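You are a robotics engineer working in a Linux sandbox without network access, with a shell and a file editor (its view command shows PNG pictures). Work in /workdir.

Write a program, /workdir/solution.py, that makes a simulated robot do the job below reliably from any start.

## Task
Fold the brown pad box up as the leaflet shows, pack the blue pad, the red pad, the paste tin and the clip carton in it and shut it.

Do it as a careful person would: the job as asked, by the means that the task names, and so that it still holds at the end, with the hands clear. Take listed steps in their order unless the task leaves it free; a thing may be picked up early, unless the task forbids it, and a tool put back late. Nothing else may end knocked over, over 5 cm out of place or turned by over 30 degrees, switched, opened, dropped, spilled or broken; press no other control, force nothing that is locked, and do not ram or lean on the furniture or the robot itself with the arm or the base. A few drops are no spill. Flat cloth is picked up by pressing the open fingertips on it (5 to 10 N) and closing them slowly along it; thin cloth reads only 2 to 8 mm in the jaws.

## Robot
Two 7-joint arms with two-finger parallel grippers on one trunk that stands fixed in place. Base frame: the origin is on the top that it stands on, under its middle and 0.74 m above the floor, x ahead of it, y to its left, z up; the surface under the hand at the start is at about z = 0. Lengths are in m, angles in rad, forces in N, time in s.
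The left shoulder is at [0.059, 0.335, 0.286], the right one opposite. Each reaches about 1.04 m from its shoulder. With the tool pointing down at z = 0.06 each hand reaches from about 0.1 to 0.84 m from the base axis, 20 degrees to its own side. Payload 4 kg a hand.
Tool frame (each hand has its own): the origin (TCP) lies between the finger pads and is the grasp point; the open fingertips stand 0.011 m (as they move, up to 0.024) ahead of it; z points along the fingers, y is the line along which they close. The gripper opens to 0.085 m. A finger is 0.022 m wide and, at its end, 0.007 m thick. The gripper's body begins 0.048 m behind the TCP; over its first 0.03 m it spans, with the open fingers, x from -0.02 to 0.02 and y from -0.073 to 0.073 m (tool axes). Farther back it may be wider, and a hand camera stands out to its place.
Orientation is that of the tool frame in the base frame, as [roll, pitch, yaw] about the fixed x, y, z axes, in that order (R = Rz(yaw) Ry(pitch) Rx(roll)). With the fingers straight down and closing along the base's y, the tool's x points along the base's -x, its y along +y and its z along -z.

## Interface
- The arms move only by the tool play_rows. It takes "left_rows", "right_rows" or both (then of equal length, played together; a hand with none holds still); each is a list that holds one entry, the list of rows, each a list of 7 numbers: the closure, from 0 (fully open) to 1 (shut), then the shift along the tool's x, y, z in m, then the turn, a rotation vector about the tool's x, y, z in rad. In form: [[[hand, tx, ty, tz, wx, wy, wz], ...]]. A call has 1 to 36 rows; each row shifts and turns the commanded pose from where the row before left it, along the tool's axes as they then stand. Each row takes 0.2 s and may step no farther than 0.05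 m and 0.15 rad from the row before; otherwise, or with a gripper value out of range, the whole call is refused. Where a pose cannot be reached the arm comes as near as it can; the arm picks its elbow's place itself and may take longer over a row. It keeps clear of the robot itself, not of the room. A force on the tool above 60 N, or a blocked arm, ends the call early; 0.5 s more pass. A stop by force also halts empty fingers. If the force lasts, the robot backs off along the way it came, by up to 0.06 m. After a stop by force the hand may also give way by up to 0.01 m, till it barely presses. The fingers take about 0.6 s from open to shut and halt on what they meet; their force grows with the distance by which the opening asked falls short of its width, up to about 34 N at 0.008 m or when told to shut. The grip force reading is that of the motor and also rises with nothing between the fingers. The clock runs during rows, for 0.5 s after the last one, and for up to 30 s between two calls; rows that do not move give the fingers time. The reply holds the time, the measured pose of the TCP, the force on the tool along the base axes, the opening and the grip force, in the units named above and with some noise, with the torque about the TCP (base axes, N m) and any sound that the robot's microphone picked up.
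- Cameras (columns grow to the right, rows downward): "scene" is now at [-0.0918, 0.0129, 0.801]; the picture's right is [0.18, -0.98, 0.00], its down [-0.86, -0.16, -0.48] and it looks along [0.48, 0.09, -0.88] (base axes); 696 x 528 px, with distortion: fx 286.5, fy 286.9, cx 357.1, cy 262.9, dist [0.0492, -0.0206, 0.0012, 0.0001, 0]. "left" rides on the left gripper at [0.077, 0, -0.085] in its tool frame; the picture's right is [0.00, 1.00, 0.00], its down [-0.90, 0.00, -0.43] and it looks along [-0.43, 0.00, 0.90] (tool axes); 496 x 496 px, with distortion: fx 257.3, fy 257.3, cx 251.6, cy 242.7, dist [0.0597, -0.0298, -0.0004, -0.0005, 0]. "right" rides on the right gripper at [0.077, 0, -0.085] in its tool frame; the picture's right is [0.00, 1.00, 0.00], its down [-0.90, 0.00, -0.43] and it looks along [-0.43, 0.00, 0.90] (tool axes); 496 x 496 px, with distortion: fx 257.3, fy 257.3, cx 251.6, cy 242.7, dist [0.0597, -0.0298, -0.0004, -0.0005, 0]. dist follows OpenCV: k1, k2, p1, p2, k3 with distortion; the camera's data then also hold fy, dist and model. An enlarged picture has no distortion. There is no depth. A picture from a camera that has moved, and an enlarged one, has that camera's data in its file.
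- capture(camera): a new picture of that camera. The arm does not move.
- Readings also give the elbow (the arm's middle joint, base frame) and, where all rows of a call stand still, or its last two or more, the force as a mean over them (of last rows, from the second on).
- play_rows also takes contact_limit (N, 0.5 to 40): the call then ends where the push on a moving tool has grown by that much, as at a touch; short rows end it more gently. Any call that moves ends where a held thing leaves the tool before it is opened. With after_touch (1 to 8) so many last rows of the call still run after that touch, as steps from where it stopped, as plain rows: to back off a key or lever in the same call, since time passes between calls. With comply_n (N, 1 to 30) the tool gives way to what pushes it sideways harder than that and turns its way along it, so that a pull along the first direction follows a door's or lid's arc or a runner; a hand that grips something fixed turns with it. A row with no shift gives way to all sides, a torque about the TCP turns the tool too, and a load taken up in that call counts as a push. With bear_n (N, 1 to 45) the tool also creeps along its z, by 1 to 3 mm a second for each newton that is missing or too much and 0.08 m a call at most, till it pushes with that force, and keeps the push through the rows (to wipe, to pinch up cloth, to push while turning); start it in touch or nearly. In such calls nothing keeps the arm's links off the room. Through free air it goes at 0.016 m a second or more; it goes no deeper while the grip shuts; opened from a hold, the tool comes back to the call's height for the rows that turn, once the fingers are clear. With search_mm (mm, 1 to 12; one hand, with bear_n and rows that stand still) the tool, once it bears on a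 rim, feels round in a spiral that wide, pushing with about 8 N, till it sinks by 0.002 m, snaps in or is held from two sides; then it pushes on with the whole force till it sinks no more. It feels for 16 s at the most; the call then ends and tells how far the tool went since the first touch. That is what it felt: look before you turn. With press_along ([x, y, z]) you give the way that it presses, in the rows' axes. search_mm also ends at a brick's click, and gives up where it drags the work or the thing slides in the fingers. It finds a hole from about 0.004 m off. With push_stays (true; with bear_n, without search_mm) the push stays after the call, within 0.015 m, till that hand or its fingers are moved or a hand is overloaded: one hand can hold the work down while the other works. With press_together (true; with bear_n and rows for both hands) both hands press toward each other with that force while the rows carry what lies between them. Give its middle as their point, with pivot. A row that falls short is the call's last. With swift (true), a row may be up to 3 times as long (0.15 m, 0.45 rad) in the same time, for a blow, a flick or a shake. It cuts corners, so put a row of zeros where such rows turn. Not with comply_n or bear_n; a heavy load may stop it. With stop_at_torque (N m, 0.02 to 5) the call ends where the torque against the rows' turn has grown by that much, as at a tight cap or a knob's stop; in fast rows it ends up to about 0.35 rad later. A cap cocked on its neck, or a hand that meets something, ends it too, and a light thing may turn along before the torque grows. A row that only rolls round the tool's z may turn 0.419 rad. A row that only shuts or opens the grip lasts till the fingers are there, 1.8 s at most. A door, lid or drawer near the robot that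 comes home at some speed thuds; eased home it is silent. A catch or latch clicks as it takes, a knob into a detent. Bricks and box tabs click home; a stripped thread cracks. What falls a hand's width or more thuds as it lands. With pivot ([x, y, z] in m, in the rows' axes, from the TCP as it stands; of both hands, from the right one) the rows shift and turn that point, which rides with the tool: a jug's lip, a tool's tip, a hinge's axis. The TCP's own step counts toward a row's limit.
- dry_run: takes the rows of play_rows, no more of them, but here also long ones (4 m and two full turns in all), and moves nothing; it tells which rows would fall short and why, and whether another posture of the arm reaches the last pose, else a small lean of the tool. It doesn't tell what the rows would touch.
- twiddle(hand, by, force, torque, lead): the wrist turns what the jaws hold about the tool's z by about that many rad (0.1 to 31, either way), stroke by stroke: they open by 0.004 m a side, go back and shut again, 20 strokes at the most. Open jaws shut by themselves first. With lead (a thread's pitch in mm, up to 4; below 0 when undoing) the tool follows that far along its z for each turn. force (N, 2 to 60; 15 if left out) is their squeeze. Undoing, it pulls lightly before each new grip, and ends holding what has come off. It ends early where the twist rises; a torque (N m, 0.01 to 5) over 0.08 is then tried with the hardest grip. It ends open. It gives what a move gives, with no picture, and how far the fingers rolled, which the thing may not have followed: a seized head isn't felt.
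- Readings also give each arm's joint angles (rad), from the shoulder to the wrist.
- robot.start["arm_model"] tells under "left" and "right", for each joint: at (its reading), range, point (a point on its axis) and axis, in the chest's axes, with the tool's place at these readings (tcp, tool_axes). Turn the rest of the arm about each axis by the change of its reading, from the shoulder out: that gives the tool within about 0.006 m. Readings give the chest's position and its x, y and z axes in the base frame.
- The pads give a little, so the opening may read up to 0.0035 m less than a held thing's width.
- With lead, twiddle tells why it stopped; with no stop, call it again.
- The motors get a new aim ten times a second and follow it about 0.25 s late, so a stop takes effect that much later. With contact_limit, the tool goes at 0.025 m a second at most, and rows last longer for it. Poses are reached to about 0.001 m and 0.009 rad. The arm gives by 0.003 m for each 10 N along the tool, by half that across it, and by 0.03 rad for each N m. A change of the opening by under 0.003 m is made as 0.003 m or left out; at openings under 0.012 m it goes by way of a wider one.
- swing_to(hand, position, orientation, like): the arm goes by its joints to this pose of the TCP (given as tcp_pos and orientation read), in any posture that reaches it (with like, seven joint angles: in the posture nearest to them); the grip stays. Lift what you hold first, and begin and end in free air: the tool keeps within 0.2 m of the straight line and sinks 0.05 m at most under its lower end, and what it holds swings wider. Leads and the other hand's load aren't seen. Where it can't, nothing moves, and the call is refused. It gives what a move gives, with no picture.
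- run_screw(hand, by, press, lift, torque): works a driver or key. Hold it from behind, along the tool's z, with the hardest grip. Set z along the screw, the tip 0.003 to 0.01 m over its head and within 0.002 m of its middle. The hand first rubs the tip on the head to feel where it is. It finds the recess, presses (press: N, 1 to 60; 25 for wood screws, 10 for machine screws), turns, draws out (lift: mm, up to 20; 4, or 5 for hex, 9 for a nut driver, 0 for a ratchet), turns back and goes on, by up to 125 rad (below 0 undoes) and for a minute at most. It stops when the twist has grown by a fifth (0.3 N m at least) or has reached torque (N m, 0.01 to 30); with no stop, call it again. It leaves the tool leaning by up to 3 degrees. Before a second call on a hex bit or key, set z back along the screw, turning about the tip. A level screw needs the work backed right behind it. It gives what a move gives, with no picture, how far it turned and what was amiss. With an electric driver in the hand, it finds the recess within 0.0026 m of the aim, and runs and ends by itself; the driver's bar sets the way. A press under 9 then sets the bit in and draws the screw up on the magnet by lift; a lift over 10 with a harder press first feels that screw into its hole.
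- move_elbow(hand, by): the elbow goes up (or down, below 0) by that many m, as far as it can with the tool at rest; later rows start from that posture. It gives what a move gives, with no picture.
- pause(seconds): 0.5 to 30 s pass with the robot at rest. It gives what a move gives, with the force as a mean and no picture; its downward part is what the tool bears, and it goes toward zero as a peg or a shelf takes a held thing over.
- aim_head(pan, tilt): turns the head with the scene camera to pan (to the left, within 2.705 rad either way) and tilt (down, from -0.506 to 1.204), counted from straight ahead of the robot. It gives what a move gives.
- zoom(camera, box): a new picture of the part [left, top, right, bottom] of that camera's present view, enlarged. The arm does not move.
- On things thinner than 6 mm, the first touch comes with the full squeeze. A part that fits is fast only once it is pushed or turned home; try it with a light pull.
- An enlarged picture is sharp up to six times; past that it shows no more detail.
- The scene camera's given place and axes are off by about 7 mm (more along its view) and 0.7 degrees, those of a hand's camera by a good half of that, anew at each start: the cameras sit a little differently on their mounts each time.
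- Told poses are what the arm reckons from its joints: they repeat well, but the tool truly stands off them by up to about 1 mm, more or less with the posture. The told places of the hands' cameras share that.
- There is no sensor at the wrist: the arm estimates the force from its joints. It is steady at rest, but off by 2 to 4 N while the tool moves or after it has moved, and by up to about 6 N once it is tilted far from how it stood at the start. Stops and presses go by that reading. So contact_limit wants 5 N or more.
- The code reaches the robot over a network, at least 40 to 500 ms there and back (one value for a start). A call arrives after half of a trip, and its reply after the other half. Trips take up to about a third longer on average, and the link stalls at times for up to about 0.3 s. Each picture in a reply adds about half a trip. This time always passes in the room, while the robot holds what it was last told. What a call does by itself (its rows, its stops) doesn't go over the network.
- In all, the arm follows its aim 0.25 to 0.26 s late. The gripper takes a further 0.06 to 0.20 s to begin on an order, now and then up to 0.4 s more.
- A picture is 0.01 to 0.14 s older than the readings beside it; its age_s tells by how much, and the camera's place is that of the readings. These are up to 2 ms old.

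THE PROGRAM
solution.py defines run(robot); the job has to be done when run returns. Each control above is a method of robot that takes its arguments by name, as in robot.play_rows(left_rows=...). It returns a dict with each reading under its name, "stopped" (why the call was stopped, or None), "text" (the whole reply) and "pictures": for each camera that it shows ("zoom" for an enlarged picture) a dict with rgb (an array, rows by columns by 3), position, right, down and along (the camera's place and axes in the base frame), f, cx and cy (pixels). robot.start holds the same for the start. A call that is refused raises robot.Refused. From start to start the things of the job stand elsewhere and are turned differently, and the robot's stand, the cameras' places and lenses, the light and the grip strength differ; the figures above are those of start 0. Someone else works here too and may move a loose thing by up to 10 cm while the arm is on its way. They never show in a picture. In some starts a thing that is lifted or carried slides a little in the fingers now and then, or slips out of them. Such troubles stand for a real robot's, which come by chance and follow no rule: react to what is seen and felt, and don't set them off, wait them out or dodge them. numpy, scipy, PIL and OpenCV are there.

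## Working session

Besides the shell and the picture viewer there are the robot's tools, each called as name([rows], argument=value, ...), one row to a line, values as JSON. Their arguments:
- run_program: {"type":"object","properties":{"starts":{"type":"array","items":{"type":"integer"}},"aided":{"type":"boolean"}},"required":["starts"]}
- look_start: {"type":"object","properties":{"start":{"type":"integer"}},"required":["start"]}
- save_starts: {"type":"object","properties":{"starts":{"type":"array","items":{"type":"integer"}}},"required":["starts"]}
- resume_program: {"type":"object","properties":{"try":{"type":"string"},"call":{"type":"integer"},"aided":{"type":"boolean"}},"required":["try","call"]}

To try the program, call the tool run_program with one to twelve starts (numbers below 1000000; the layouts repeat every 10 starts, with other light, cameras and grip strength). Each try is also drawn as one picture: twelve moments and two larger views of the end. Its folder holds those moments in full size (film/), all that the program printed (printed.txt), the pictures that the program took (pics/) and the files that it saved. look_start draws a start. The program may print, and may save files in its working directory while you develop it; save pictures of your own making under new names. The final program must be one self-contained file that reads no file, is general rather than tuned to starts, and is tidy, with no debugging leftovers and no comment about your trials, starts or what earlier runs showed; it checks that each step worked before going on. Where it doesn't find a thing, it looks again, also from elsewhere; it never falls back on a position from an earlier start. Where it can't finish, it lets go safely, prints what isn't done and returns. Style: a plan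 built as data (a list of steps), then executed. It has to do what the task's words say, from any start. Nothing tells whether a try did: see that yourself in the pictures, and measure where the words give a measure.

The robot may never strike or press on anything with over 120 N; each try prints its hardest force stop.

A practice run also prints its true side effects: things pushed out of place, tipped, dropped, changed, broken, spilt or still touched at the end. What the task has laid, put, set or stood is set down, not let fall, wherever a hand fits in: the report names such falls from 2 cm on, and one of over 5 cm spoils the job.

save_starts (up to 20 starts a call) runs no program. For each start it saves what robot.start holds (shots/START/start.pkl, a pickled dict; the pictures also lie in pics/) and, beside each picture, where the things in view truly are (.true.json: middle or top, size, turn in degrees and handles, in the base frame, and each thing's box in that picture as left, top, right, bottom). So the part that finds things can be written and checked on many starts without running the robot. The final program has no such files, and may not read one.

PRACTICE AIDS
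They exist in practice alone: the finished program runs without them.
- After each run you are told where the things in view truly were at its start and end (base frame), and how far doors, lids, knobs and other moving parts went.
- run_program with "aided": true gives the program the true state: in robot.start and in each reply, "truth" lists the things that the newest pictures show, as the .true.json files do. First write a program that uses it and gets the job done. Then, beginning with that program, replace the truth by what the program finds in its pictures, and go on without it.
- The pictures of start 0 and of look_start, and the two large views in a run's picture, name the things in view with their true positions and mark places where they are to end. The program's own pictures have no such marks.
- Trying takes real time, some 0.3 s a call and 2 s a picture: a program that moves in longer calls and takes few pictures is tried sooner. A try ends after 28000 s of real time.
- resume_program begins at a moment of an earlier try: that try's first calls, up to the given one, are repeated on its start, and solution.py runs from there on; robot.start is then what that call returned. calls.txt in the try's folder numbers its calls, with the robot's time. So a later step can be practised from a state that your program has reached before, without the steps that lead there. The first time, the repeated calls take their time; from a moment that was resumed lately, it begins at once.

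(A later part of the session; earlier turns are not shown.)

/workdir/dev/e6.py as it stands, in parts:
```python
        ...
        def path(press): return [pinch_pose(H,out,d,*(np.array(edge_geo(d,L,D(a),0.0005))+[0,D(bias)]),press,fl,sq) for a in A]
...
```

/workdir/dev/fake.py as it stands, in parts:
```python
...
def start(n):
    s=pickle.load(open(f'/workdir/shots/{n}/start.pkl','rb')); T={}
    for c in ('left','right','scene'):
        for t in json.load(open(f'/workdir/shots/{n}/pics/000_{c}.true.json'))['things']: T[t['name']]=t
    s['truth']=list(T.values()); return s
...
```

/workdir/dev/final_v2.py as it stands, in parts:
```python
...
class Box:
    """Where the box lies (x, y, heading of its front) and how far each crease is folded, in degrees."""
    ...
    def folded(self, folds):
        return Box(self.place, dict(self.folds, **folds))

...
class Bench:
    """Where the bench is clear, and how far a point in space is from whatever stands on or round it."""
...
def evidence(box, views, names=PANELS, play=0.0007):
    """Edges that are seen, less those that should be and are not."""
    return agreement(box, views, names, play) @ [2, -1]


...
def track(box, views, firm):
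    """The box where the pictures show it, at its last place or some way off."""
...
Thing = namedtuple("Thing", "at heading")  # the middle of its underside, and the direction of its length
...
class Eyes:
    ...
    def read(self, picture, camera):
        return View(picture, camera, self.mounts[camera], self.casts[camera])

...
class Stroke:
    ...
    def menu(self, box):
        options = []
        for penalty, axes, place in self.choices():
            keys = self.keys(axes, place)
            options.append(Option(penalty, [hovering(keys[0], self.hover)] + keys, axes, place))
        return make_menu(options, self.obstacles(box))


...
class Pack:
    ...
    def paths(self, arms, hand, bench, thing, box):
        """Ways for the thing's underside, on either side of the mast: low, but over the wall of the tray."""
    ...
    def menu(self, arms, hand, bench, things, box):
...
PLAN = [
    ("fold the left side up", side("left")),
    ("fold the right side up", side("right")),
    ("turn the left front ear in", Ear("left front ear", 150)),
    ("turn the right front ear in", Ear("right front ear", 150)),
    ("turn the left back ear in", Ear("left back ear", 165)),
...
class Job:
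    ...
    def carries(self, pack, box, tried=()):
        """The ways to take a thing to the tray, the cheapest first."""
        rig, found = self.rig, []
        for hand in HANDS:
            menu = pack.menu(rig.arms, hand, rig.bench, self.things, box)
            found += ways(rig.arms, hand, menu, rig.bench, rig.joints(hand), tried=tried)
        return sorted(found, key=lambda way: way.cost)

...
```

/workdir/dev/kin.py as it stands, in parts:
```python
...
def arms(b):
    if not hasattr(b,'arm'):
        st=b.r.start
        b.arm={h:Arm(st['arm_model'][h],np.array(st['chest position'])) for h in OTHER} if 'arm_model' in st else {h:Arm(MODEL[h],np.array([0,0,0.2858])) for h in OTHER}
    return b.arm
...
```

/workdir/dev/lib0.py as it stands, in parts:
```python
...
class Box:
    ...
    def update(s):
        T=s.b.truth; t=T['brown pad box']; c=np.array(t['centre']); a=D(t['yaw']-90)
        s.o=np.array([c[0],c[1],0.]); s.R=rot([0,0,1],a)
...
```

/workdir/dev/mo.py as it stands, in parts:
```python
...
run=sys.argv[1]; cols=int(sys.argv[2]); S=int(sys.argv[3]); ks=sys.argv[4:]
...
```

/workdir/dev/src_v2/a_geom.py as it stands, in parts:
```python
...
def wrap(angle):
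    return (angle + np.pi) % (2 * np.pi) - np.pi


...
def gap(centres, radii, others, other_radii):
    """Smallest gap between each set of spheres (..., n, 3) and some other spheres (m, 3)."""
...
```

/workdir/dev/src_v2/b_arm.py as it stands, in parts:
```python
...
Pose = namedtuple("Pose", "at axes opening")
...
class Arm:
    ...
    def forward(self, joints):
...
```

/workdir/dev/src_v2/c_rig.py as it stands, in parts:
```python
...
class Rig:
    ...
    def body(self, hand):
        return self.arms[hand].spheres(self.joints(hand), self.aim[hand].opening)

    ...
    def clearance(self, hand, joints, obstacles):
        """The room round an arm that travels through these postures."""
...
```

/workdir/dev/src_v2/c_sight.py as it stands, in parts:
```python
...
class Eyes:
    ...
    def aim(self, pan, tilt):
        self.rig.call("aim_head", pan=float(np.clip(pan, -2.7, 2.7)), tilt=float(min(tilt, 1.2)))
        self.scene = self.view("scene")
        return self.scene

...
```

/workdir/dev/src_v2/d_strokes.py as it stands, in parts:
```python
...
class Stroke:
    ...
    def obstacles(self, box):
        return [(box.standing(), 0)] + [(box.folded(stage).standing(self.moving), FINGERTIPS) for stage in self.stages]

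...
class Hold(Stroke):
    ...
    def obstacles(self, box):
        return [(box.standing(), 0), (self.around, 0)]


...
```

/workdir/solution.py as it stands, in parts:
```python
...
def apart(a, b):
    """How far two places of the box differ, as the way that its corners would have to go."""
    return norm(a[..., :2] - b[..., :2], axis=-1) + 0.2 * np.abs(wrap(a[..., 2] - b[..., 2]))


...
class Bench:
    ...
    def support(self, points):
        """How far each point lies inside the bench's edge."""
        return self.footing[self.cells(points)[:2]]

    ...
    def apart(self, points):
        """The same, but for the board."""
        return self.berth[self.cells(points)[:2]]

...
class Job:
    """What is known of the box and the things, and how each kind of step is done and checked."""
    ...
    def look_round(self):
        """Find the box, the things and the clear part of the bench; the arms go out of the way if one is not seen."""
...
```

View /workdir/runs/092_start206/film/07_1133s.png

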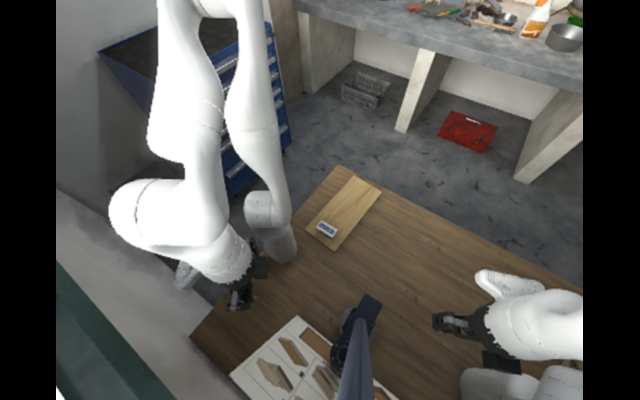

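```bash
cd /workdir; sed -n '553,604p' runs/092_start206/calls.txt | cut -c1-60 | tr '\n' ';'; echo; ls runs/092_start206/pics | grep png | awk -F_ '$1>=555 && $1<=600' | tr '\n' ' '; cat dev/mo.py; cat src/c_rig.py
```

```text
553 809.1 s play_rows;554 809.2 s zoom;555 809.4 s capture;556 811.1 s play_rows;557 816.1 s play_rows;558 817.0 s play_rows;559 818.4 s play_rows;560 818.5 s capture;561 818.7 s capture;562 818.9 s zoom;563 819.9 s capture;564 820.0 s capture;565 820.2 s zoom;566 820.6 s zoom;567 821.1 s capture;568 821.3 s capture;569 821.5 s zoom;570 821.8 s zoom;571 822.4 s capture;572 822.6 s capture;573 822.8 s zoom;574 824.0 s capture;575 824.2 s capture;576 824.3 s zoom;577 824.7 s zoom;578 826.7 s swing_to;579 827.7 s play_rows;580 827.8 s dry_run;581 827.8 s capture;582 828.0 s capture;583 828.2 s zoom;584 830.2 s play_rows;585 831.4 s play_rows;586 833.8 s play_rows;587 834.8 s play_rows;588 835.8 s play_rows;589 835.9 s capture;590 836.2 s capture;591 836.4 s zoom;592 837.7 s capture;593 837.9 s capture;594 838.0 s zoom;595 839.5 s capture;596 839.7 s capture;597 839.9 s zoom;598 840.2 s zoom;599 841.6 s swing_to;600 842.4 s play_rows;601 842.5 s dry_run;602 842.5 s capture;603 842.7 s capture;604 842.9 s zoom;
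559_zoom.png 560_right.png 564_right.png 568_zoom.png 569_right.png 575_left.png 576_right.png 577_zoom.png 578_left.png 579_right.png 580_zoom.png 581_zoom.png 582_left.png 583_right.png 584_zoom.png 585_zoom.png 590_zoom.png 591_right.png 595_right.png 599_zoom.png 600_right.png import sys, glob
from PIL import Image, ImageDraw
run=sys.argv[1]; cols=int(sys.argv[2]); S=int(sys.argv[3]); ks=sys.argv[4:]
fs=[glob.glob(f'/workdir/runs/{run}/pics/{int(k):03d}_*.png')[0] for k in ks]
o=Image.new('RGB',(S*cols,S*((len(fs)+cols-1)//cols)))
for n,f in enumerate(fs):
    i=Image.open(f).convert('RGB'); i.thumbnail((S,S)); ImageDraw.Draw(i).text((3,3),f.split('/')[-1],fill=(255,255,0)); o.paste(i,(S*(n%cols),S*(n//cols)))
o.save('/tmp/m.png')
# ---------------------------------------------------------------- moving the arms

POSTURES = np.array([[-2.95, -0.5, -1.8, 0.6, -2.95, -1.95, -2.95], [2.95, 1.5, 1.8, 2.48, 2.95, 1.95, 2.95]])
TUCKED = np.array([0, -0.3, 0, 2.25, 0, 1.19, 0])
RAISED = np.array([0, 0.15, 0, 1.65, 0, 1.34, 0])


class Rig:
    """The robot, with the poses that its hands were last told to take."""

    def __init__(self, robot):
        self.robot = robot
        self.reading = robot.start
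        chest = np.array(robot.start["chest position"])
        self.arms = {hand: Arm(robot.start["arm_model"][hand], chest) for hand in HANDS}
        self.aim = {hand: self.measured(hand) for hand in HANDS}
        self.random = np.random.default_rng(0)
        self.bench = None

    def call(self, control, **arguments):
        reply = getattr(self.robot, control)(**arguments)
        if "left_tcp_pos" in reply:
            self.reading = reply
        return reply

    def measured(self, hand):
        axes = Rotation.from_euler("xyz", self.reading[hand + "_orientation"]).as_matrix()
        opening = float(np.clip(self.reading[hand + "_gripper_width"], 0, FULL_OPENING))
        return Pose(np.array(self.reading[hand + "_tcp_pos"], float), axes, opening * (opening > 0.002))

    def settle(self, hand):
        """Go on from where the hand has come to stand."""
        self.aim[hand] = self.measured(hand)._replace(opening=self.aim[hand].opening)
        return self.aim[hand]

    def force(self, hand):
        return np.array(self.reading[hand + "_contact_force"], float)

    def joints(self, hand):
        return np.array(self.reading[hand + "_joint angles"], float)

    def body(self, hand):
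        return self.arms[hand].spheres(self.joints(hand), self.aim[hand].opening)

    def shape(self):
        """Spheres round the whole robot but its head."""
        posts = MAST[:-1] + [arm.column for arm in self.arms.values()]
        parts = [(np.linspace(a, b, 24)[:22], np.full(22, r)) for a, b, r in posts] + [self.body(hand) for hand in HANDS]
        return np.vstack([centres for centres, _ in parts]), np.concatenate([radii for _, radii in parts]) + 0.012

    def lag(self, hand):
        """How far the hand stands from where it was sent."""
        return self.measured(hand).at - self.aim[hand].at

    @staticmethod
    def between(start, poses, step):
        """The poses with others put in, so that each is one row from the one before."""
        path = []
        for pose in poses:
            spin = Rotation.from_matrix(start.axes.T @ pose.axes).as_rotvec()
            count = max(1, int(np.ceil(max(norm(pose.at - start.at) / step, norm(spin) / 0.14))))
            for f in np.arange(1, count + 1) / count:
                path.append(Pose(start.at + (pose.at - start.at) * f,
                                 start.axes @ Rotation.from_rotvec(spin * f).as_matrix(),
                                 start.opening + (pose.opening - start.opening) * f))
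            start = pose
        return path

    @staticmethod
    def rows(start, path):
        return [[[closure(b.opening), *map(float, (b.at - a.at) @ a.axes),
                  *map(float, Rotation.from_matrix(a.axes.T @ b.axes).as_rotvec())]
                 for a, b in zip([start] + path, path)]]

    def play(self, poses, step=0.04, carrying=False, **options):
        """Take each hand through its poses; tells whether that ran to its end.

        Card that slides out of half-open fingers also stops the robot, which matters only when carrying."""
        paths = {hand: self.between(self.aim[hand], list(poses[hand]), step) for hand in poses}
        length = max(map(len, paths.values()))
        paths = {hand: path + path[-1:] * (length - len(path)) for hand, path in paths.items()}
        rows = {hand + "_rows": self.rows(self.aim[hand], path[:36]) for hand, path in paths.items()}
        reply = self.call("play_rows", **rows, **options)
        stopped = reply["stopped"] or ""
        row = re.search(r"row (\d+)", stopped)
        played = int(row[1]) if row else min(length, 36)
        self.aim.update({hand: path[played - 1] for hand, path in paths.items()})
        if stopped:
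            aims = dict(self.aim)
            for hand in HANDS:
                self.settle(hand)
            if carrying or "held thing" not in stopped:
                return False
            strayed = [hand for hand in HANDS if hand in paths or norm(aims[hand].at - self.aim[hand].at) > 0.002]
            self.play({hand: [aims[hand]] for hand in strayed}, 0.008)
        return played == length or self.play({hand: path[played:] for hand, path in paths.items()}, step, carrying, **options)

    def move(self, hand, *poses, **options):
        return self.play({hand: poses}, **options)

    def shift(self, hand, by, **options):
        return self.move(hand, self.aim[hand]._replace(at=self.aim[hand].at + by), **options)

    def grip(self, hand, opening):
        if abs(opening - self.aim[hand].opening) > 0.001:
            self.move(hand, self.aim[hand]._replace(opening=opening))

    def reaches(self, poses):
        """Whether each arm can follow its poses from the posture that it has."""
        reply = self.robot.dry_run(**{hand + "_rows": self.rows(self.aim[hand], list(poses[hand])) for hand in poses})
        return "fall short" not in reply["text"]

    def rise(self, *hands):
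        for hand in hands + hands[:-1]:
            pose = hovering(self.aim[hand])
            if pose.at[2] > self.aim[hand].at[2] + 0.005:
                self.move(hand, pose)
                if norm(self.lag(hand)) > 0.004:
                    self.settle(hand)

    def clearance(self, hand, joints, obstacles):
        """The room round an arm that travels through these postures."""
        arm, other = self.arms[hand], self.arms[OTHER[hand]]
        centres, radii = arm.spheres(joints, self.aim[hand].opening)
        n = len(HAND_RADII)
        folded = norm(centres[..., :n, None, :] - centres[..., None, n:n + 5:2, :], axis=-1).min(-1) - radii[:n] - LINK_RADII[0]
        return np.min([to_capsules(centres, radii, MAST + [other.column]), arm.fence(centres),
                       to_capsules(centres[..., :n, :], radii[:n], [arm.column]), folded.min(-1),
                       norm(centres[..., n - 1, :2] - arm.shoulder[:2], axis=-1) - 0.11,
                       gap(centres, radii, *self.body(OTHER[hand])) - 0.012, (centres[..., 2] - radii).min(-1) - 0.05,
                       gap(centres[..., :n, :], radii[:n], obstacles[obstacles[:, 2] > 0.045], 0.005),
                       self.bench.room(centres, radii)], 0)

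    def route(self, hand, goal, obstacles):
        """Postures to pass through on a clear way to the goal, or None."""
        start = self.joints(hand)
        at_start, at_goal = self.clearance(hand, np.array([start, goal]), obstacles)

        def clear(a, b):
            a, b = np.broadcast_arrays(np.atleast_2d(a), b)
            good = np.arange(len(a))
            for samples in (3, 22):
                joints = a[good, None] + (b - a)[good, None] * np.linspace(0, 1, samples + 1)[1:, None]
                wanted = np.minimum(at_start + 0.04 * np.abs(joints - start).max(-1),
                                    at_goal + 0.04 * np.abs(joints - goal).max(-1))
                if len(good):
                    good = good[(self.clearance(hand, joints, obstacles) > np.minimum(wanted, 0.025) - 0.005).all(1)]
            return good

        if at_goal < -0.004:
            return None
        trees = [[[start]], [[goal]]]  # the ways found so far from each end
        for growth in range(24):
            near, far = (np.array([branch[-1] for branch in tree]) for tree in trees)
            lengths = norm(near[:, None] - far, axis=-1)
            lengths *= self.random.uniform(1, 2, lengths.shape)
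            i, j = np.unravel_index(np.argsort(lengths, None)[:200], lengths.shape)
            joined = [trees[0][i[n]] + trees[1][j[n]][::-1] for n in clear(near[i], far[j])]
            if joined:
                rest, route = min(joined, key=lambda way: norm(np.diff(way, axis=0), axis=1).sum()), []
                while len(rest) > 1:
                    rest = rest[1 + max(clear(rest[0], np.array(rest[1:])), default=0):]
                    route.append(rest[0])
                return route
            for tree, tips in zip(trees, (near, far)):
                vias = self.scatter(start, goal, 0.2 + 0.1 * (growth % 6))
                parents = (norm(vias[:, None] - tips, axis=-1) * self.random.uniform(1, 1.5, (len(vias), len(tips)))).argmin(1)
                vias += (tips[parents] - vias) * self.random.uniform(-0.5, 0.9, (len(vias), 1)).clip(0)
                tree += [tree[parents[n]] + [vias[n]] for n in clear(tips[parents], vias)]
        return None

    def scatter(self, start, goal, spread, count=150):
        """Postures between two others, more or less drawn in."""
        vias = start + (goal - start) * self.random.uniform(0, 1, (count, 7))
        drawn = np.array([TUCKED, RAISED])[self.random.integers(2, size=count)]
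        flipped = np.abs(vias[:, 4]) > 1.6
        drawn[flipped, 4:6] = np.column_stack([2.9 * np.sign(vias[:, 4]), -drawn[:, 5]])[flipped]
        vias[:, 1:6] += (drawn - vias)[:, 1:6] * self.random.uniform(0, 1, (count, 1))
        return np.clip(vias + self.random.normal(0, spread, vias.shape) * [1, 0.5, 1, 0.5, 1, 1, 1], *POSTURES)

    def swing(self, hand, goal, pose=None, halvings=3):
        """Go straight by the joints, in hops short enough for swing_to to take the same way; tells whether it did."""
        arm, start = self.arms[hand], self.joints(hand)
        tcp, axes, points, _ = arm.forward(np.linspace(start, goal, 12))
        direct = (to_segment(tcp, tcp[0], tcp[-1] + 1e-6).max() < 0.1 and tcp[:, 2].min() > tcp[[0, -1], 2].min() - 0.03
                  and np.abs(goal - start)[:6].max() < 1.3)
        if direct or not halvings:
            end = pose or Pose(tcp[-1], axes[-1], 0)
            try:
                reply = self.call("swing_to", hand=hand, position=end.at.tolist(), like=goal.tolist(),
                                  orientation=Rotation.from_matrix(end.axes).as_euler("xyz").tolist())
            except self.robot.Refused:
                print('    room', self.clearance(hand, np.array([start, goal]), np.zeros((0, 3))), start, goal)  #D
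                if halvings < 3:
                    return False
            else:
                end = self.measured(hand) if reply["stopped"] else end
                self.aim[hand] = end._replace(opening=self.aim[hand].opening)
                return not reply["stopped"] and norm(self.reading[hand + "_elbow"] - points[-1, 3]) < 0.04
        return self.swing(hand, (start + goal) / 2, None, halvings - 1) and self.swing(hand, goal, pose, halvings - 1)

    def make_room(self, hand, obstacles):
        """Ease a hand away from whatever it stands close to."""
        joints = self.joints(hand) + self.random.normal(0, 0.06, (200, 7))
        room = self.clearance(hand, np.vstack([joints, self.joints(hand)]), obstacles)
        tcp, axes, _, _ = self.arms[hand].forward(joints)
        room[:-1] -= np.maximum(self.aim[hand].at[2] - tcp[:, 2], 0)
        if room[-1] < 0.008 and room.argmax() < len(joints):
            self.move(hand, Pose(tcp[room.argmax()], axes[room.argmax()], self.aim[hand].opening))

    def travel(self, hand, joints, obstacles, pose=None):
        """Bring an arm through free air to a posture, which is that of the pose if one is given."""
        self.rise(hand)
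        if pose and np.abs(joints - self.joints(hand)).max() < 0.03:
            return self.move(hand, pose._replace(opening=self.aim[hand].opening))
        for _ in range(3):
            route = self.route(hand, joints, obstacles)
            if route is None:
                return False
            if all(self.swing(hand, via) for via in route[:-1]) and self.swing(hand, joints, pose):
                return True
            self.make_room(hand, obstacles)
        return False

    def stand_aside(self, hand, centres, obstacles, room=0.08):
        """Take an arm the shortest way to where it is well clear of these points."""
        arm, now = self.arms[hand], self.joints(hand)
        self.rise(hand)
        if gap(*self.body(hand), centres, 0.05) > room:
            return True
        joints = np.array([[pan, *shape[1:6], roll] for pan in np.linspace(-2.9, 2.9, 21) for shape in (TUCKED, RAISED)
                           for roll in np.clip(now[6] + np.array([-1.5, 0, 1.5]), -2.9, 2.9)])
        cost = (np.abs(joints - now) @ [1, 0.5, 0.3, 0.3, 0.2, 0.2, 0.2]
                + tightness(self.clearance(hand, joints, obstacles) - 0.01)
                + 60 * np.maximum(room - gap(*arm.spheres(joints, self.aim[hand].opening), centres, 0.05), 0))
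        return any(self.travel(hand, joints[n], obstacles) for n in np.argsort(cost)[:9:2] if np.isfinite(cost[n]))

    def take_places(self, wanted, obstacles):
        """Bring each hand over the start of its way, in an order that keeps them apart; an idle arm stands aside."""
        self.rise(*HANDS)
        swept = {way.hand: way.centres.reshape(-1, 3) for way in wanted}
        for hand in set(HANDS) - set(swept):
            self.stand_aside(hand, swept[OTHER[hand]], obstacles)
        waiting = {way.hand: way for way in wanted}
        for attempt in range(4):
            for hand in [*waiting, *waiting][:2 * len(waiting) - 1]:
                if hand in waiting and self.travel(hand, waiting[hand].joints, obstacles, waiting[hand].start):
                    del waiting[hand]
            if not waiting:
                return self.play({way.hand: [way.start] for way in wanted})
            way = list(waiting.values())[attempt % len(waiting)]
            passage = self.arms[way.hand].spheres(np.linspace(self.joints(way.hand), way.joints, 8), 0.0)[0]
            self.stand_aside(OTHER[way.hand], passage.reshape(-1, 3), obstacles, 0.1 + 0.05 * attempt)
            waiting = {way.hand: way, **{other.hand: other for other in wanted}}
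        return False

    def bear(self, hand, push, idle=None):
        """Lower a hand that stands on or just over the work till it presses with about that force."""
        depth = 0.004 + push / 5000 if idle is None else 0.002
        idle = self.force(hand)[2] if idle is None else idle
        for _ in range(5):
            self.shift(hand, -UP * depth, step=0.004)
            missing = push - (self.force(hand)[2] - idle)
            if missing < 0.12 * push:
                return True
            depth = min(missing / 2600, 0.006)
        return False
```

```bash
cd /workdir; python3 - <<'EOF'
import os,re
d='runs/092_start206'
fs=sorted(os.listdir(d+'/pics'))
fs=[f for f in fs if f.endswith('.png')]
print(len(fs), fs[:6], fs[-6:])
calls=[l.split() for l in open(d+'/calls.txt')]
pc=[c for c in calls if len(c)>3 and c[3] in ('capture','zoom')]
print(len(pc))
for i,c in enumerate(pc):
    if 553<=int(c[0])<=600: print(c[0],c[3],i, end='; ')
print([f for f in fs if 225<int(f[:3])<275])
EOF
```

```text
369 ['000_left.png', '000_right.png', '000_scene.png', '002_scene.png', '004_scene.png', '006_scene.png'] ['965_scene.png', '967_scene.png', '969_scene.png', '970_left.png', '971_right.png', '972_zoom.png']
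366
554 zoom 192; 555 capture 193; 560 capture 194; 561 capture 195; 562 zoom 196; 563 capture 197; 564 capture 198; 565 zoom 199; 566 zoom 200; 567 capture 201; 568 capture 202; 569 zoom 203; 570 zoom 204; 571 capture 205; 572 capture 206; 573 zoom 207; 574 capture 208; 575 capture 209; 576 zoom 210; 577 zoom 211; 581 capture 212; 582 capture 213; 583 zoom 214; 589 capture 215; 590 capture 216; 591 zoom 217; 592 capture 218; 593 capture 219; 594 zoom 220; 595 capture 221; 596 capture 222; 597 zoom 223; 598 zoom 224; ['226_right.png', '227_zoom.png', '234_zoom.png', '235_right.png', '241_left.png', '242_right.png', '243_zoom.png', '249_left.png', '250_right.png', '251_zoom.png', '255_zoom.png', '256_left.png', '263_left.png', '264_right.png', '265_zoom.png', '271_left.png', '272_right.png', '273_zoom.png']
```

```bash
cd /workdir; python3 - <<'EOF'
import os,subprocess
fs=sorted(f for f in os.listdir('runs/092_start206/pics') if f.endswith('.png'))[3:]
ks=[fs[i][:3] for i in (196,200,203,204,207,208,210,211,214,217,223,224)]
print(ks)
subprocess.run(['python3','dev/mo.py','092_start206','4','400',*ks])
EOF
```

```text
['607', '611', '614', '615', '618', '620', '622', '623', '629', '637', '643', '644']
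```

View /tmp/m.png

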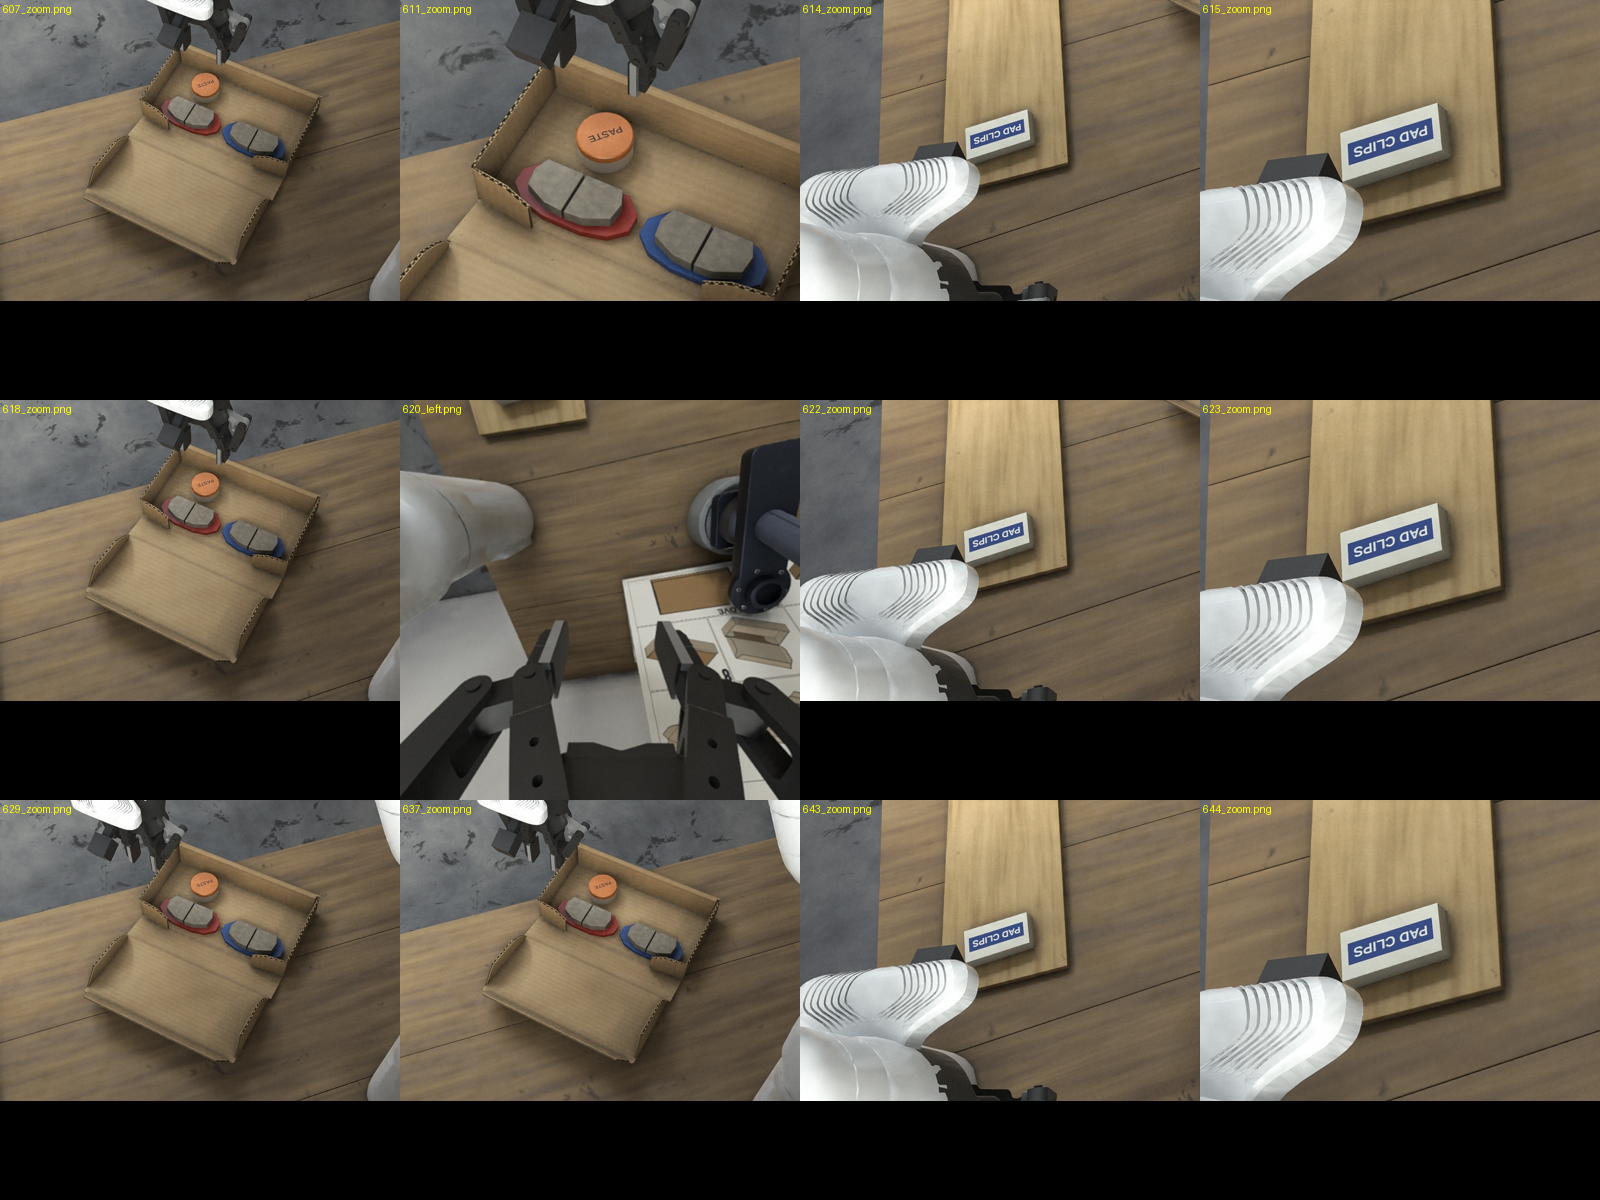

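save_starts(starts=[206])

```text
shots/206: start.pkl, pics/000_scene.true.json, pics/000_right.true.json, pics/000_left.true.json
```

```bash
cd /workdir; cat dev/fake.py | head -50; head -40 runs/092_start206/calls.txt | tr '\n' ';'; ls runs/092_start206/pics | head -40 | tr '\n' ' '; cat runs/092_start206/pics/002_scene.json; sed -n '/^def board_under/,$p' src/c_sight.py
```

```text
"""kinematic stand-in for offline checks"""
import pickle, json, sys, importlib.util, numpy as np
from scipy.spatial.transform import Rotation
def load():
    spec=importlib.util.spec_from_file_location('sol','/workdir/solution.py'); m=importlib.util.module_from_spec(spec); spec.loader.exec_module(m); return m
def start(n):
    s=pickle.load(open(f'/workdir/shots/{n}/start.pkl','rb')); T={}
    for c in ('left','right','scene'):
        for t in json.load(open(f'/workdir/shots/{n}/pics/000_{c}.true.json'))['things']: T[t['name']]=t
    s['truth']=list(T.values()); return s
class Fake:
    class Refused(Exception): pass
    def __init__(s,n): s.start=start(n)
1 2.6 s aim_head;2 2.7 s capture;3 4.7 s aim_head;4 4.7 s capture;5 8.3 s aim_head;6 8.4 s capture;7 10.2 s aim_head;8 10.3 s capture;9 12.0 s aim_head;10 12.1 s capture;11 14.0 s aim_head;12 14.1 s capture;13 39.6 s zoom;14 43.1 s zoom;15 45.5 s zoom;16 49.0 s zoom;17 49.9 s zoom;18 51.7 s aim_head;19 51.8 s capture;20 54.2 s swing_to;21 57.1 s swing_to;22 58.4 s play_rows;23 58.5 s capture;24 60.3 s swing_to;25 69.8 s swing_to;26 70.6 s play_rows;27 70.7 s capture;28 72.6 s swing_to;29 72.7 s zoom;30 104.1 s swing_to;31 106.5 s swing_to;32 107.9 s play_rows;33 108.0 s dry_run;34 108.1 s capture;35 108.3 s capture;36 108.4 s zoom;37 110.3 s play_rows;38 111.3 s play_rows;39 112.0 s play_rows;40 112.8 s play_rows;000_left.json 000_left.png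 000_right.json 000_right.png 000_scene.json 000_scene.png 002_scene.json 002_scene.png 004_scene.json 004_scene.png 006_scene.json 006_scene.png 008_scene.json 008_scene.png 010_scene.json 010_scene.png 012_scene.json 012_scene.png 013_zoom.json 013_zoom.png 015_zoom.json 015_zoom.png 016_zoom.json 016_zoom.png 018_zoom.json 018_zoom.png 019_zoom.json 019_zoom.png 022_scene.json 022_scene.png 027_left.json 027_left.png 032_left.json 032_left.png 034_zoom.json 034_zoom.png 040_left.json 040_left.png 041_right.json 041_right.png {"position": [-0.1947, 0.0477, 0.7925], "right": [0.8081, 0.589, 0.0], "down": [0.5488, -0.7529, -0.3632], "along": [-0.2139, 0.2936, -0.9317], "f": 308.8, "cx": 357.1, "cy": 262.9, "fy": 309.3, "dist": [0.0492, -0.0206, 0.0012, 0.0001, 0], "model": "radial", "age_s": 0.053}def board_under(things):
    """The cells of the board on which the things lie in a row."""
    spots = np.array([thing.at[:2] for thing in things])
    axes = np.linalg.svd(spots - spots.mean(0))[2]
    return (np.abs((GROUND[..., :2] - spots.mean(0)) @ axes.T) < [0.17, 0.075]).all(-1)


# ---------------------------------------------------------------- finding the bench

def opened(mask, cells):
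    return cv2.morphologyEx(np.uint8(mask), cv2.MORPH_OPEN, cv2.getStructuringElement(cv2.MORPH_ELLIPSE, (cells, cells))) > 0


def survey(views, body, board):
    """The bench from pictures all round: its wood, and what stands on it. The robot's body is a set of spheres."""
    votes, count = np.zeros(GROUND.shape[:2] + (2,)), np.zeros(GROUND.shape[:2])
    for view in views:
        uv = view.project(GROUND)
        seen = view.shows(GROUND) & ~view.behind(GROUND, *body)
        tint, light = sample(blur(view.tint, 1.5), uv), sample(view.light, uv).mean(-1)
        near = seen & (sample(np.uint8(view.brown), uv) > 0) & (norm(GROUND, axis=-1) < 0.45)
        red, yellow = np.moveaxis(tint - np.median(tint[near], 0), -1, 0)
        coloured = red + yellow > -0.16
        wood = coloured & (np.abs(red - 0.7 * yellow) < 0.06)
        floor = ~coloured & (light < np.median(light[near]) - 0.45)
        votes[seen] += np.dstack([wood, floor])[seen]
        count += seen
    nearest = tuple(ndimage.distance_transform_edt(count == 0, return_distances=False, return_indices=True))
    wood, floor = np.moveaxis(votes[nearest] > 0.5 * count[nearest][..., None], -1, 0)
    labels, _ = ndimage.label(opened(wood | board, 5))
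    wood = labels == np.bincount(labels[labels > 0]).argmax()
    wood = ~opened(~wood, 4)
    within = outside_by(ConvexHull(GROUND[wood][:, :2]), GROUND) < 0
    things = opened(within & ~wood & ~opened(floor, 5), 5)
    return Bench(wood, ndimage.binary_dilation(things, iterations=2, mask=~wood), board)


CAMERAS = (*HANDS, "scene")


class Eyes:
    """The three cameras, with what is known of their errors."""

    def __init__(self, rig):
        self.rig, self.scene = rig, None
        self.mounts = {camera: np.zeros(6) for camera in CAMERAS}
        self.casts = {camera: np.zeros(2) for camera in CAMERAS}

    def read(self, picture, camera):
        return View(picture, camera, self.mounts[camera], self.casts[camera])

    def view(self, camera):
        return self.read(self.rig.call("capture", camera=camera)["pictures"][camera], camera)

    def aim(self, pan, tilt):
        self.rig.call("aim_head", pan=float(np.clip(pan, -2.7, 2.7)), tilt=float(min(tilt, 1.2)))
        self.scene = self.view("scene")
        return self.scene

    def face(self, point):
        away = point - MAST[-1][0]
        return self.aim(np.arctan2(away[1], away[0]), np.arctan2(-away[2], norm(away[:2])))

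    def panorama(self, offset=0.0):
        return [self.aim(pan + offset, 1.2) for pan in (2.2, 1.2, -2.4, -1.6, -0.8, 0.2)]

    def closeup(self, points):
        """An enlarged picture of the part of the scene that holds these points."""
        if not self.scene.shows(points).all():
            self.face(points.mean(0))
        uv = self.scene.project(points)
        middle, half = (uv.min(0) + uv.max(0)) / 2, np.ptp(uv, axis=0).max() / 2 + 16
        box = np.clip([middle - half, middle + half], 0, self.scene.light.shape[1::-1]).astype(int)
        return self.read(self.rig.call("zoom", camera="scene", box=box.ravel().tolist())["pictures"]["zoom"], "scene")

    def look(self, points, cameras):
        return [self.closeup(points) if camera == "scene" else self.view(camera) for camera in cameras]

    def learn(self, box, views):
        """Fit the cameras' mounts and colour casts to pictures of the box; gives the box, or None if they do not agree."""
        before = {view.camera: view.mount.copy() for view in views}
        box = align(reconcile(box, views), views, (), (0.004, 0.003, 0.002, 0.001, 0.001), list(before))
        shares = [seen / judged for seen, judged in (agreement(box, [view]) for view in views) if judged > 60]
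        print('  learn', np.round(shares, 2), '%.2f' % clearness(box, views))  #D
        if min(shares, default=0) < 0.4:
            for camera, mount in before.items():
                self.mounts[camera][:] = mount
            return None
        for camera in before:
            spots = [(view, view.project(box.points())) for view in views if view.camera == camera]
            tints = np.vstack([sample(view.tint, uv)[sample(np.uint8(view.true_card), uv) > 0] + view.cast for view, uv in spots])
            if len(tints) > 50:
                self.casts[camera] = np.median(tints, 0) - CARD_TINT
        return box
```

```bash
cd /workdir; cat > dev/replay.py <<'EOF'
"""look_round again from a try's recorded pictures"""
import sys, os, json, pickle, importlib.util, numpy as np
from PIL import Image
def load(f='/workdir/solution.py'):
    spec=importlib.util.spec_from_file_location('sol',f); m=importlib.util.module_from_spec(spec); spec.loader.exec_module(m); return m
class Replay:
    class Refused(Exception): pass
    def __init__(s,run,n):
        s.start=pickle.load(open(f'/workdir/shots/{n}/start.pkl','rb')); s.d=f'/workdir/runs/{run}/pics/'
        s.fs=sorted(f for f in os.listdir(s.d) if f.endswith('.png'))[3:]
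    def pic(s):
        f=s.fs.pop(0); p=json.load(open(s.d+f[:-3]+'json')); p['rgb']=np.array(Image.open(s.d+f).convert('RGB'))
        return {'pictures':{f[4:-4]:p}}
    def capture(s,camera): return s.pic()
    def zoom(s,camera,box): return s.pic()
    def aim_head(s,**k): return {}
EOF
cat > /tmp/r1.py <<'EOF'
import sys; sys.path.insert(0,'/workdir/dev')
from replay import *
import cv2
S=load('/workdir/dev/final_v2.py')
job=S.Job(Replay('092_start206',206)); job.look_round()
b=job.rig.bench
print(job.box.place, job.things)
pickle.dump((b.__dict__,{k:tuple(v) for k,v in job.things.items()}),open('/tmp/b206.pkl','wb'))
img=np.dstack([(b.footing>0)*120+0,(b.board)*120,(b.berth<0)*255]).astype(np.uint8)[::-1,::-1]
Image.fromarray(cv2.resize(img,None,fx=6,fy=6,interpolation=0)).save('/tmp/m.png')
for n,t in job.things.items(): print(n,b.support(t.at),b.apart(t.at))
for p in ((0.35,-0.1,0),(0.38,-0.1,0),(0.40,-0.1,0),(0.42,-0.1,0),(0.44,-0.1,0),(0.46,-0.1,0)): print(p,b.support(np.array(p)))
EOF
python3 /tmp/r1.py
```

```text
[ 0.26767976 -0.04144292  0.28327316] {'blue pad': Thing(at=array([0.421 , 0.2256, 0.012 ]), heading=np.float64(1.5668292519943297)), 'red pad': Thing(at=array([0.3477, 0.2325, 0.012 ]), heading=np.float64(1.4277634015954637)), 'paste tin': Thing(at=array([0.2664, 0.2358, 0.012 ]), heading=np.float64(0.252)), 'clip carton': Thing(at=array([0.1945, 0.2415, 0.012 ]), heading=np.float64(1.5852634015954636))}
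blue pad 0.08750000000000001 0.3745831015942924
red pad 0.1625 0.3023346655611956
paste tin 0.1625 0.2304886114323222
clip carton 0.16298006013006625 0.18582585934148133
(0.35, -0.1, 0) 0.1625
(0.38, -0.1, 0) 0.1375
(0.4, -0.1, 0) 0.1125
(0.42, -0.1, 0) 0.08750000000000001
(0.44, -0.1, 0) 0.07500000000000001
(0.46, -0.1, 0) 0.05
```

View /tmp/m.png

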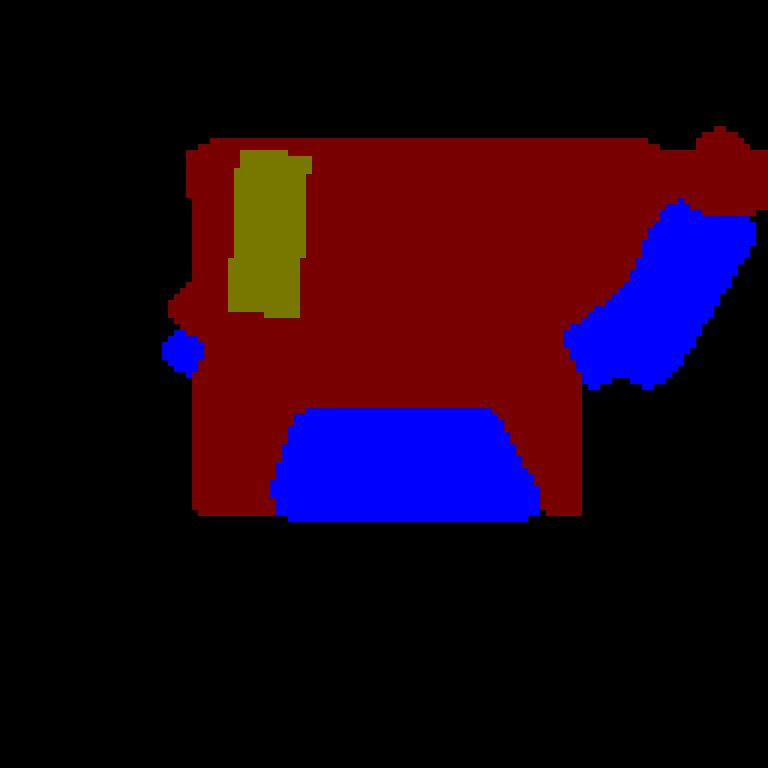

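```bash
cd /workdir; cat > /tmp/r2.py <<'EOF'
import sys; sys.path.insert(0,'/workdir/dev')
from replay import *
S=load('/workdir/dev/final_v2.py')
rb=Replay('092_start206',206)
job=S.Job(rb)
d,th=pickle.load(open('/tmp/b206.pkl','rb')); b=S.Bench.__new__(S.Bench); b.__dict__.update(d); job.rig.bench=b
job.things={k:S.Thing(*v) for k,v in th.items()}
folds={}
for _,s in S.PLAN[:13]: folds.update(s.result)
def view(k):
    rb.fs=[f for f in sorted(os.listdir(rb.d)) if f.startswith('%03d'%k) and f.endswith('png')]
    return job.eyes.read(list(rb.pic()['pictures'].values())[0],'scene')
v=view(618)
best=None
for x in (0.40,0.42,0.44):
  for y in (-0.12,-0.09,-0.06):
    f=S.track(S.Box((x,y,-0.7)).folded(folds),[v],{}); e=S.evidence(f,[v])
    if best is None or e>best[0]: best=(e,f)
box=best[1]; print(best[0],box.place,{k:round(a) for k,a in box.folds.items()})
pickle.dump((box.place,box.folds),open('/tmp/box206.pkl','wb'))
job.box=box
pack=S.PLAN[16][1]
for hand in S.HANDS:
    ps=list(pack.paths(job.rig.arms,hand,b,job.things[pack.name],box)); print(hand,len(ps)); 
    for p in ps: print(p.round(3).tolist())
    m=pack.menu(job.rig.arms,hand,b,job.things,box); print(m and len(m.options))
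print([(w.hand,round(w.cost,1)) for w in job.carries(pack,box)][:8])
EOF
python3 /tmp/r2.py
```

```text
127.23875489189311 [ 0.40518092 -0.20438776 -0.77922762] {'base': 0, 'front': 91, 'rim': 83, 'inner': 100, 'back': 17, 'lid': 0, 'tuck': 45, 'left side': 89, 'left front ear': 90, 'left back ear': 83, 'left wing': 99, 'right side': 88, 'right front ear': 91, 'right back ear': 84, 'right wing': 96}
left 1
[[0.195, 0.242, 0.043], [0.235, 0.21, 0.043], [0.275, 0.178, 0.043], [0.315, 0.146, 0.043], [0.355, 0.114, 0.043], [0.395, 0.082, 0.043], [0.43, 0.047, 0.06], [0.448, -0.001, 0.06], [0.457, -0.05, 0.06], [0.449, -0.101, 0.06], [0.437, -0.15, 0.06], [0.416, -0.197, 0.06], [0.395, -0.244, 0.06]]
18
right 1
[[0.195, 0.242, 0.043], [0.234, 0.208, 0.043], [0.273, 0.175, 0.043], [0.312, 0.142, 0.043], [0.35, 0.108, 0.043], [0.388, 0.073, 0.043], [0.426, 0.038, 0.06], [0.453, -0.001, 0.06], [0.455, -0.053, 0.06], [0.457, -0.104, 0.06], [0.44, -0.151, 0.06], [0.418, -0.197, 0.06], [0.395, -0.244, 0.06]]
18
[('right', np.float64(0.6)), ('right', np.float64(0.6)), ('right', np.float64(0.7)), ('right', np.float64(0.7)), ('right', np.float64(0.7)), ('right', np.float64(0.7)), ('right', np.float64(0.8)), ('right', np.float64(0.9))]
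```

```bash
cd /workdir; ls runs/092_start206/pics | awk -F_ '$1>=612 && $1<=645' | grep json | tr '\n' ' '; cat > /tmp/r3.py <<'EOF'
exec(open('/tmp/r2.py').read().split("v=view(618)")[0])
from scipy.optimize import least_squares
pl,fo=pickle.load(open('/tmp/box206.pkl','rb')); box=S.Box(pl).folded(fo); job.box=box
rig=job.rig
def joints(hand,k,seed):
    p=json.load(open(rb.d+'%03d_%s.json'%(k,hand)))
    def res(q):
        t,a,_,_=rig.arms[hand].forward(q)
        return np.concatenate([t+a@[0.077,0,-0.085]-p['position'],0.3*(a[:,1]-p['right']),0.3*(a@[-0.43,0,0.9]-p['along']),0.003*(q-seed)[:6]])
    best=min((least_squares(res,np.array([a,*seed[1:6],r])) for a in (-2,-1,0,1,2) for r in (-2,0,2)),key=lambda r:r.cost)
    return S.wrap(best.x),best.cost
qs={'left':joints('left',620,S.TUCKED+[1.5,0,0,0,0,0,0]),'right':joints('right',621,S.RAISED)}
print(qs)
rig.reading=dict(rig.reading)
for h,(q,_) in qs.items():
    rig.reading[h+'_joint angles']=q; t,a,_,_=rig.arms[h].forward(q); rig.aim[h]=S.Pose(t,a,0.052); print(h,t)
pack=S.PLAN[16][1]
import time
t=time.time(); ws=job.carries(pack,box); print(time.time()-t,[(w.hand,round(w.cost,1)) for w in ws][:8])
for w in ws[:6]:
    print(rig.clearance('right',w.joints,job.obstacles()), S.gap(*rig.body('left'),w.centres.reshape(-1,3),0.05))
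print('left now',rig.clearance('left',rig.joints('left'),job.obstacles()))
for back in (10,15,20,25,30,35):
  for lid in (-5,0,5,10):
    b2=box.folded({'back':back,'lid':lid})
    print(back,lid,[len(list(pack.paths(rig.arms,h,b,job.things[pack.name],b2))) for h in S.HANDS],len(job.carries(pack,b2)),end=' | ')
  print()
EOF
python3 /tmp/r3.py
```

```text
612_left.json 613_right.json 614_zoom.json 615_zoom.json 616_left.json 617_right.json 618_zoom.json 620_left.json 621_right.json 622_zoom.json 623_zoom.json 627_left.json 628_right.json 629_zoom.json 635_left.json 636_right.json 637_zoom.json 638_left.json 639_right.json 640_zoom.json 641_left.json 642_right.json 643_zoom.json 644_zoom.json {'left': (array([ 1.67778358, -0.30496419, -0.24134503,  2.24180998, -0.07661711,
        1.19675011, -1.69284009]), np.float64(7.199627464787185e-07)), 'right': (array([ 0.26709269,  0.51000009, -0.12860236,  1.85977786,  0.08843216,
        0.77842261,  1.91704041]), np.float64(2.9253400780482314e-06))}
left [-0.01621002  0.1795929   0.26206343]
right [ 0.45502569 -0.18056655  0.12024999]
0.30826449394226074 [('right', np.float64(0.5)), ('right', np.float64(0.6)), ('right', np.float64(0.6)), ('right', np.float64(0.6)), ('right', np.float64(0.7)), ('right', np.float64(0.7)), ('right', np.float64(0.7)), ('right', np.float64(0.9))]
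0.04497366368076776 0.05373007655143738
0.04755074391191076 0.06669845283031464
0.04497366368076776 0.05373007655143738
0.04497366368076776 0.05373007655143738
0.04755074391191076 0.06669845283031464
0.04755074391191076 0.06669845283031464
left now 0.03818517554100104
10 -5 [1, 1] 36 | 10 0 [1, 0] 0 | 10 5 [0, 0] 0 | 10 10 [1, 0] 0 | 
15 -5 [0, 0] 0 | 15 0 [0, 0] 0 | 15 5 [1, 0] 0 | 15 10 [0, 1] 36 | 
20 -5 [0, 0] 0 | 20 0 [0, 0] 0 | 20 5 [0, 1] 36 | 20 10 [1, 1] 36 | 
25 -5 [0, 1] 36 | 25 0 [1, 0] 0 | 25 5 [1, 1] 36 | 25 10 [1, 1] 36 | 
30 -5 [0, 1] 36 | 30 0 [1, 1] 36 | 30 5 [1, 1] 36 | 30 10 [1, 0] 0 | 
35 -5 [1, 1] 36 | 35 0 [1, 1] 36 | 35 5 [1, 0] 0 | 35 10 [0, 0] 0 | 
```

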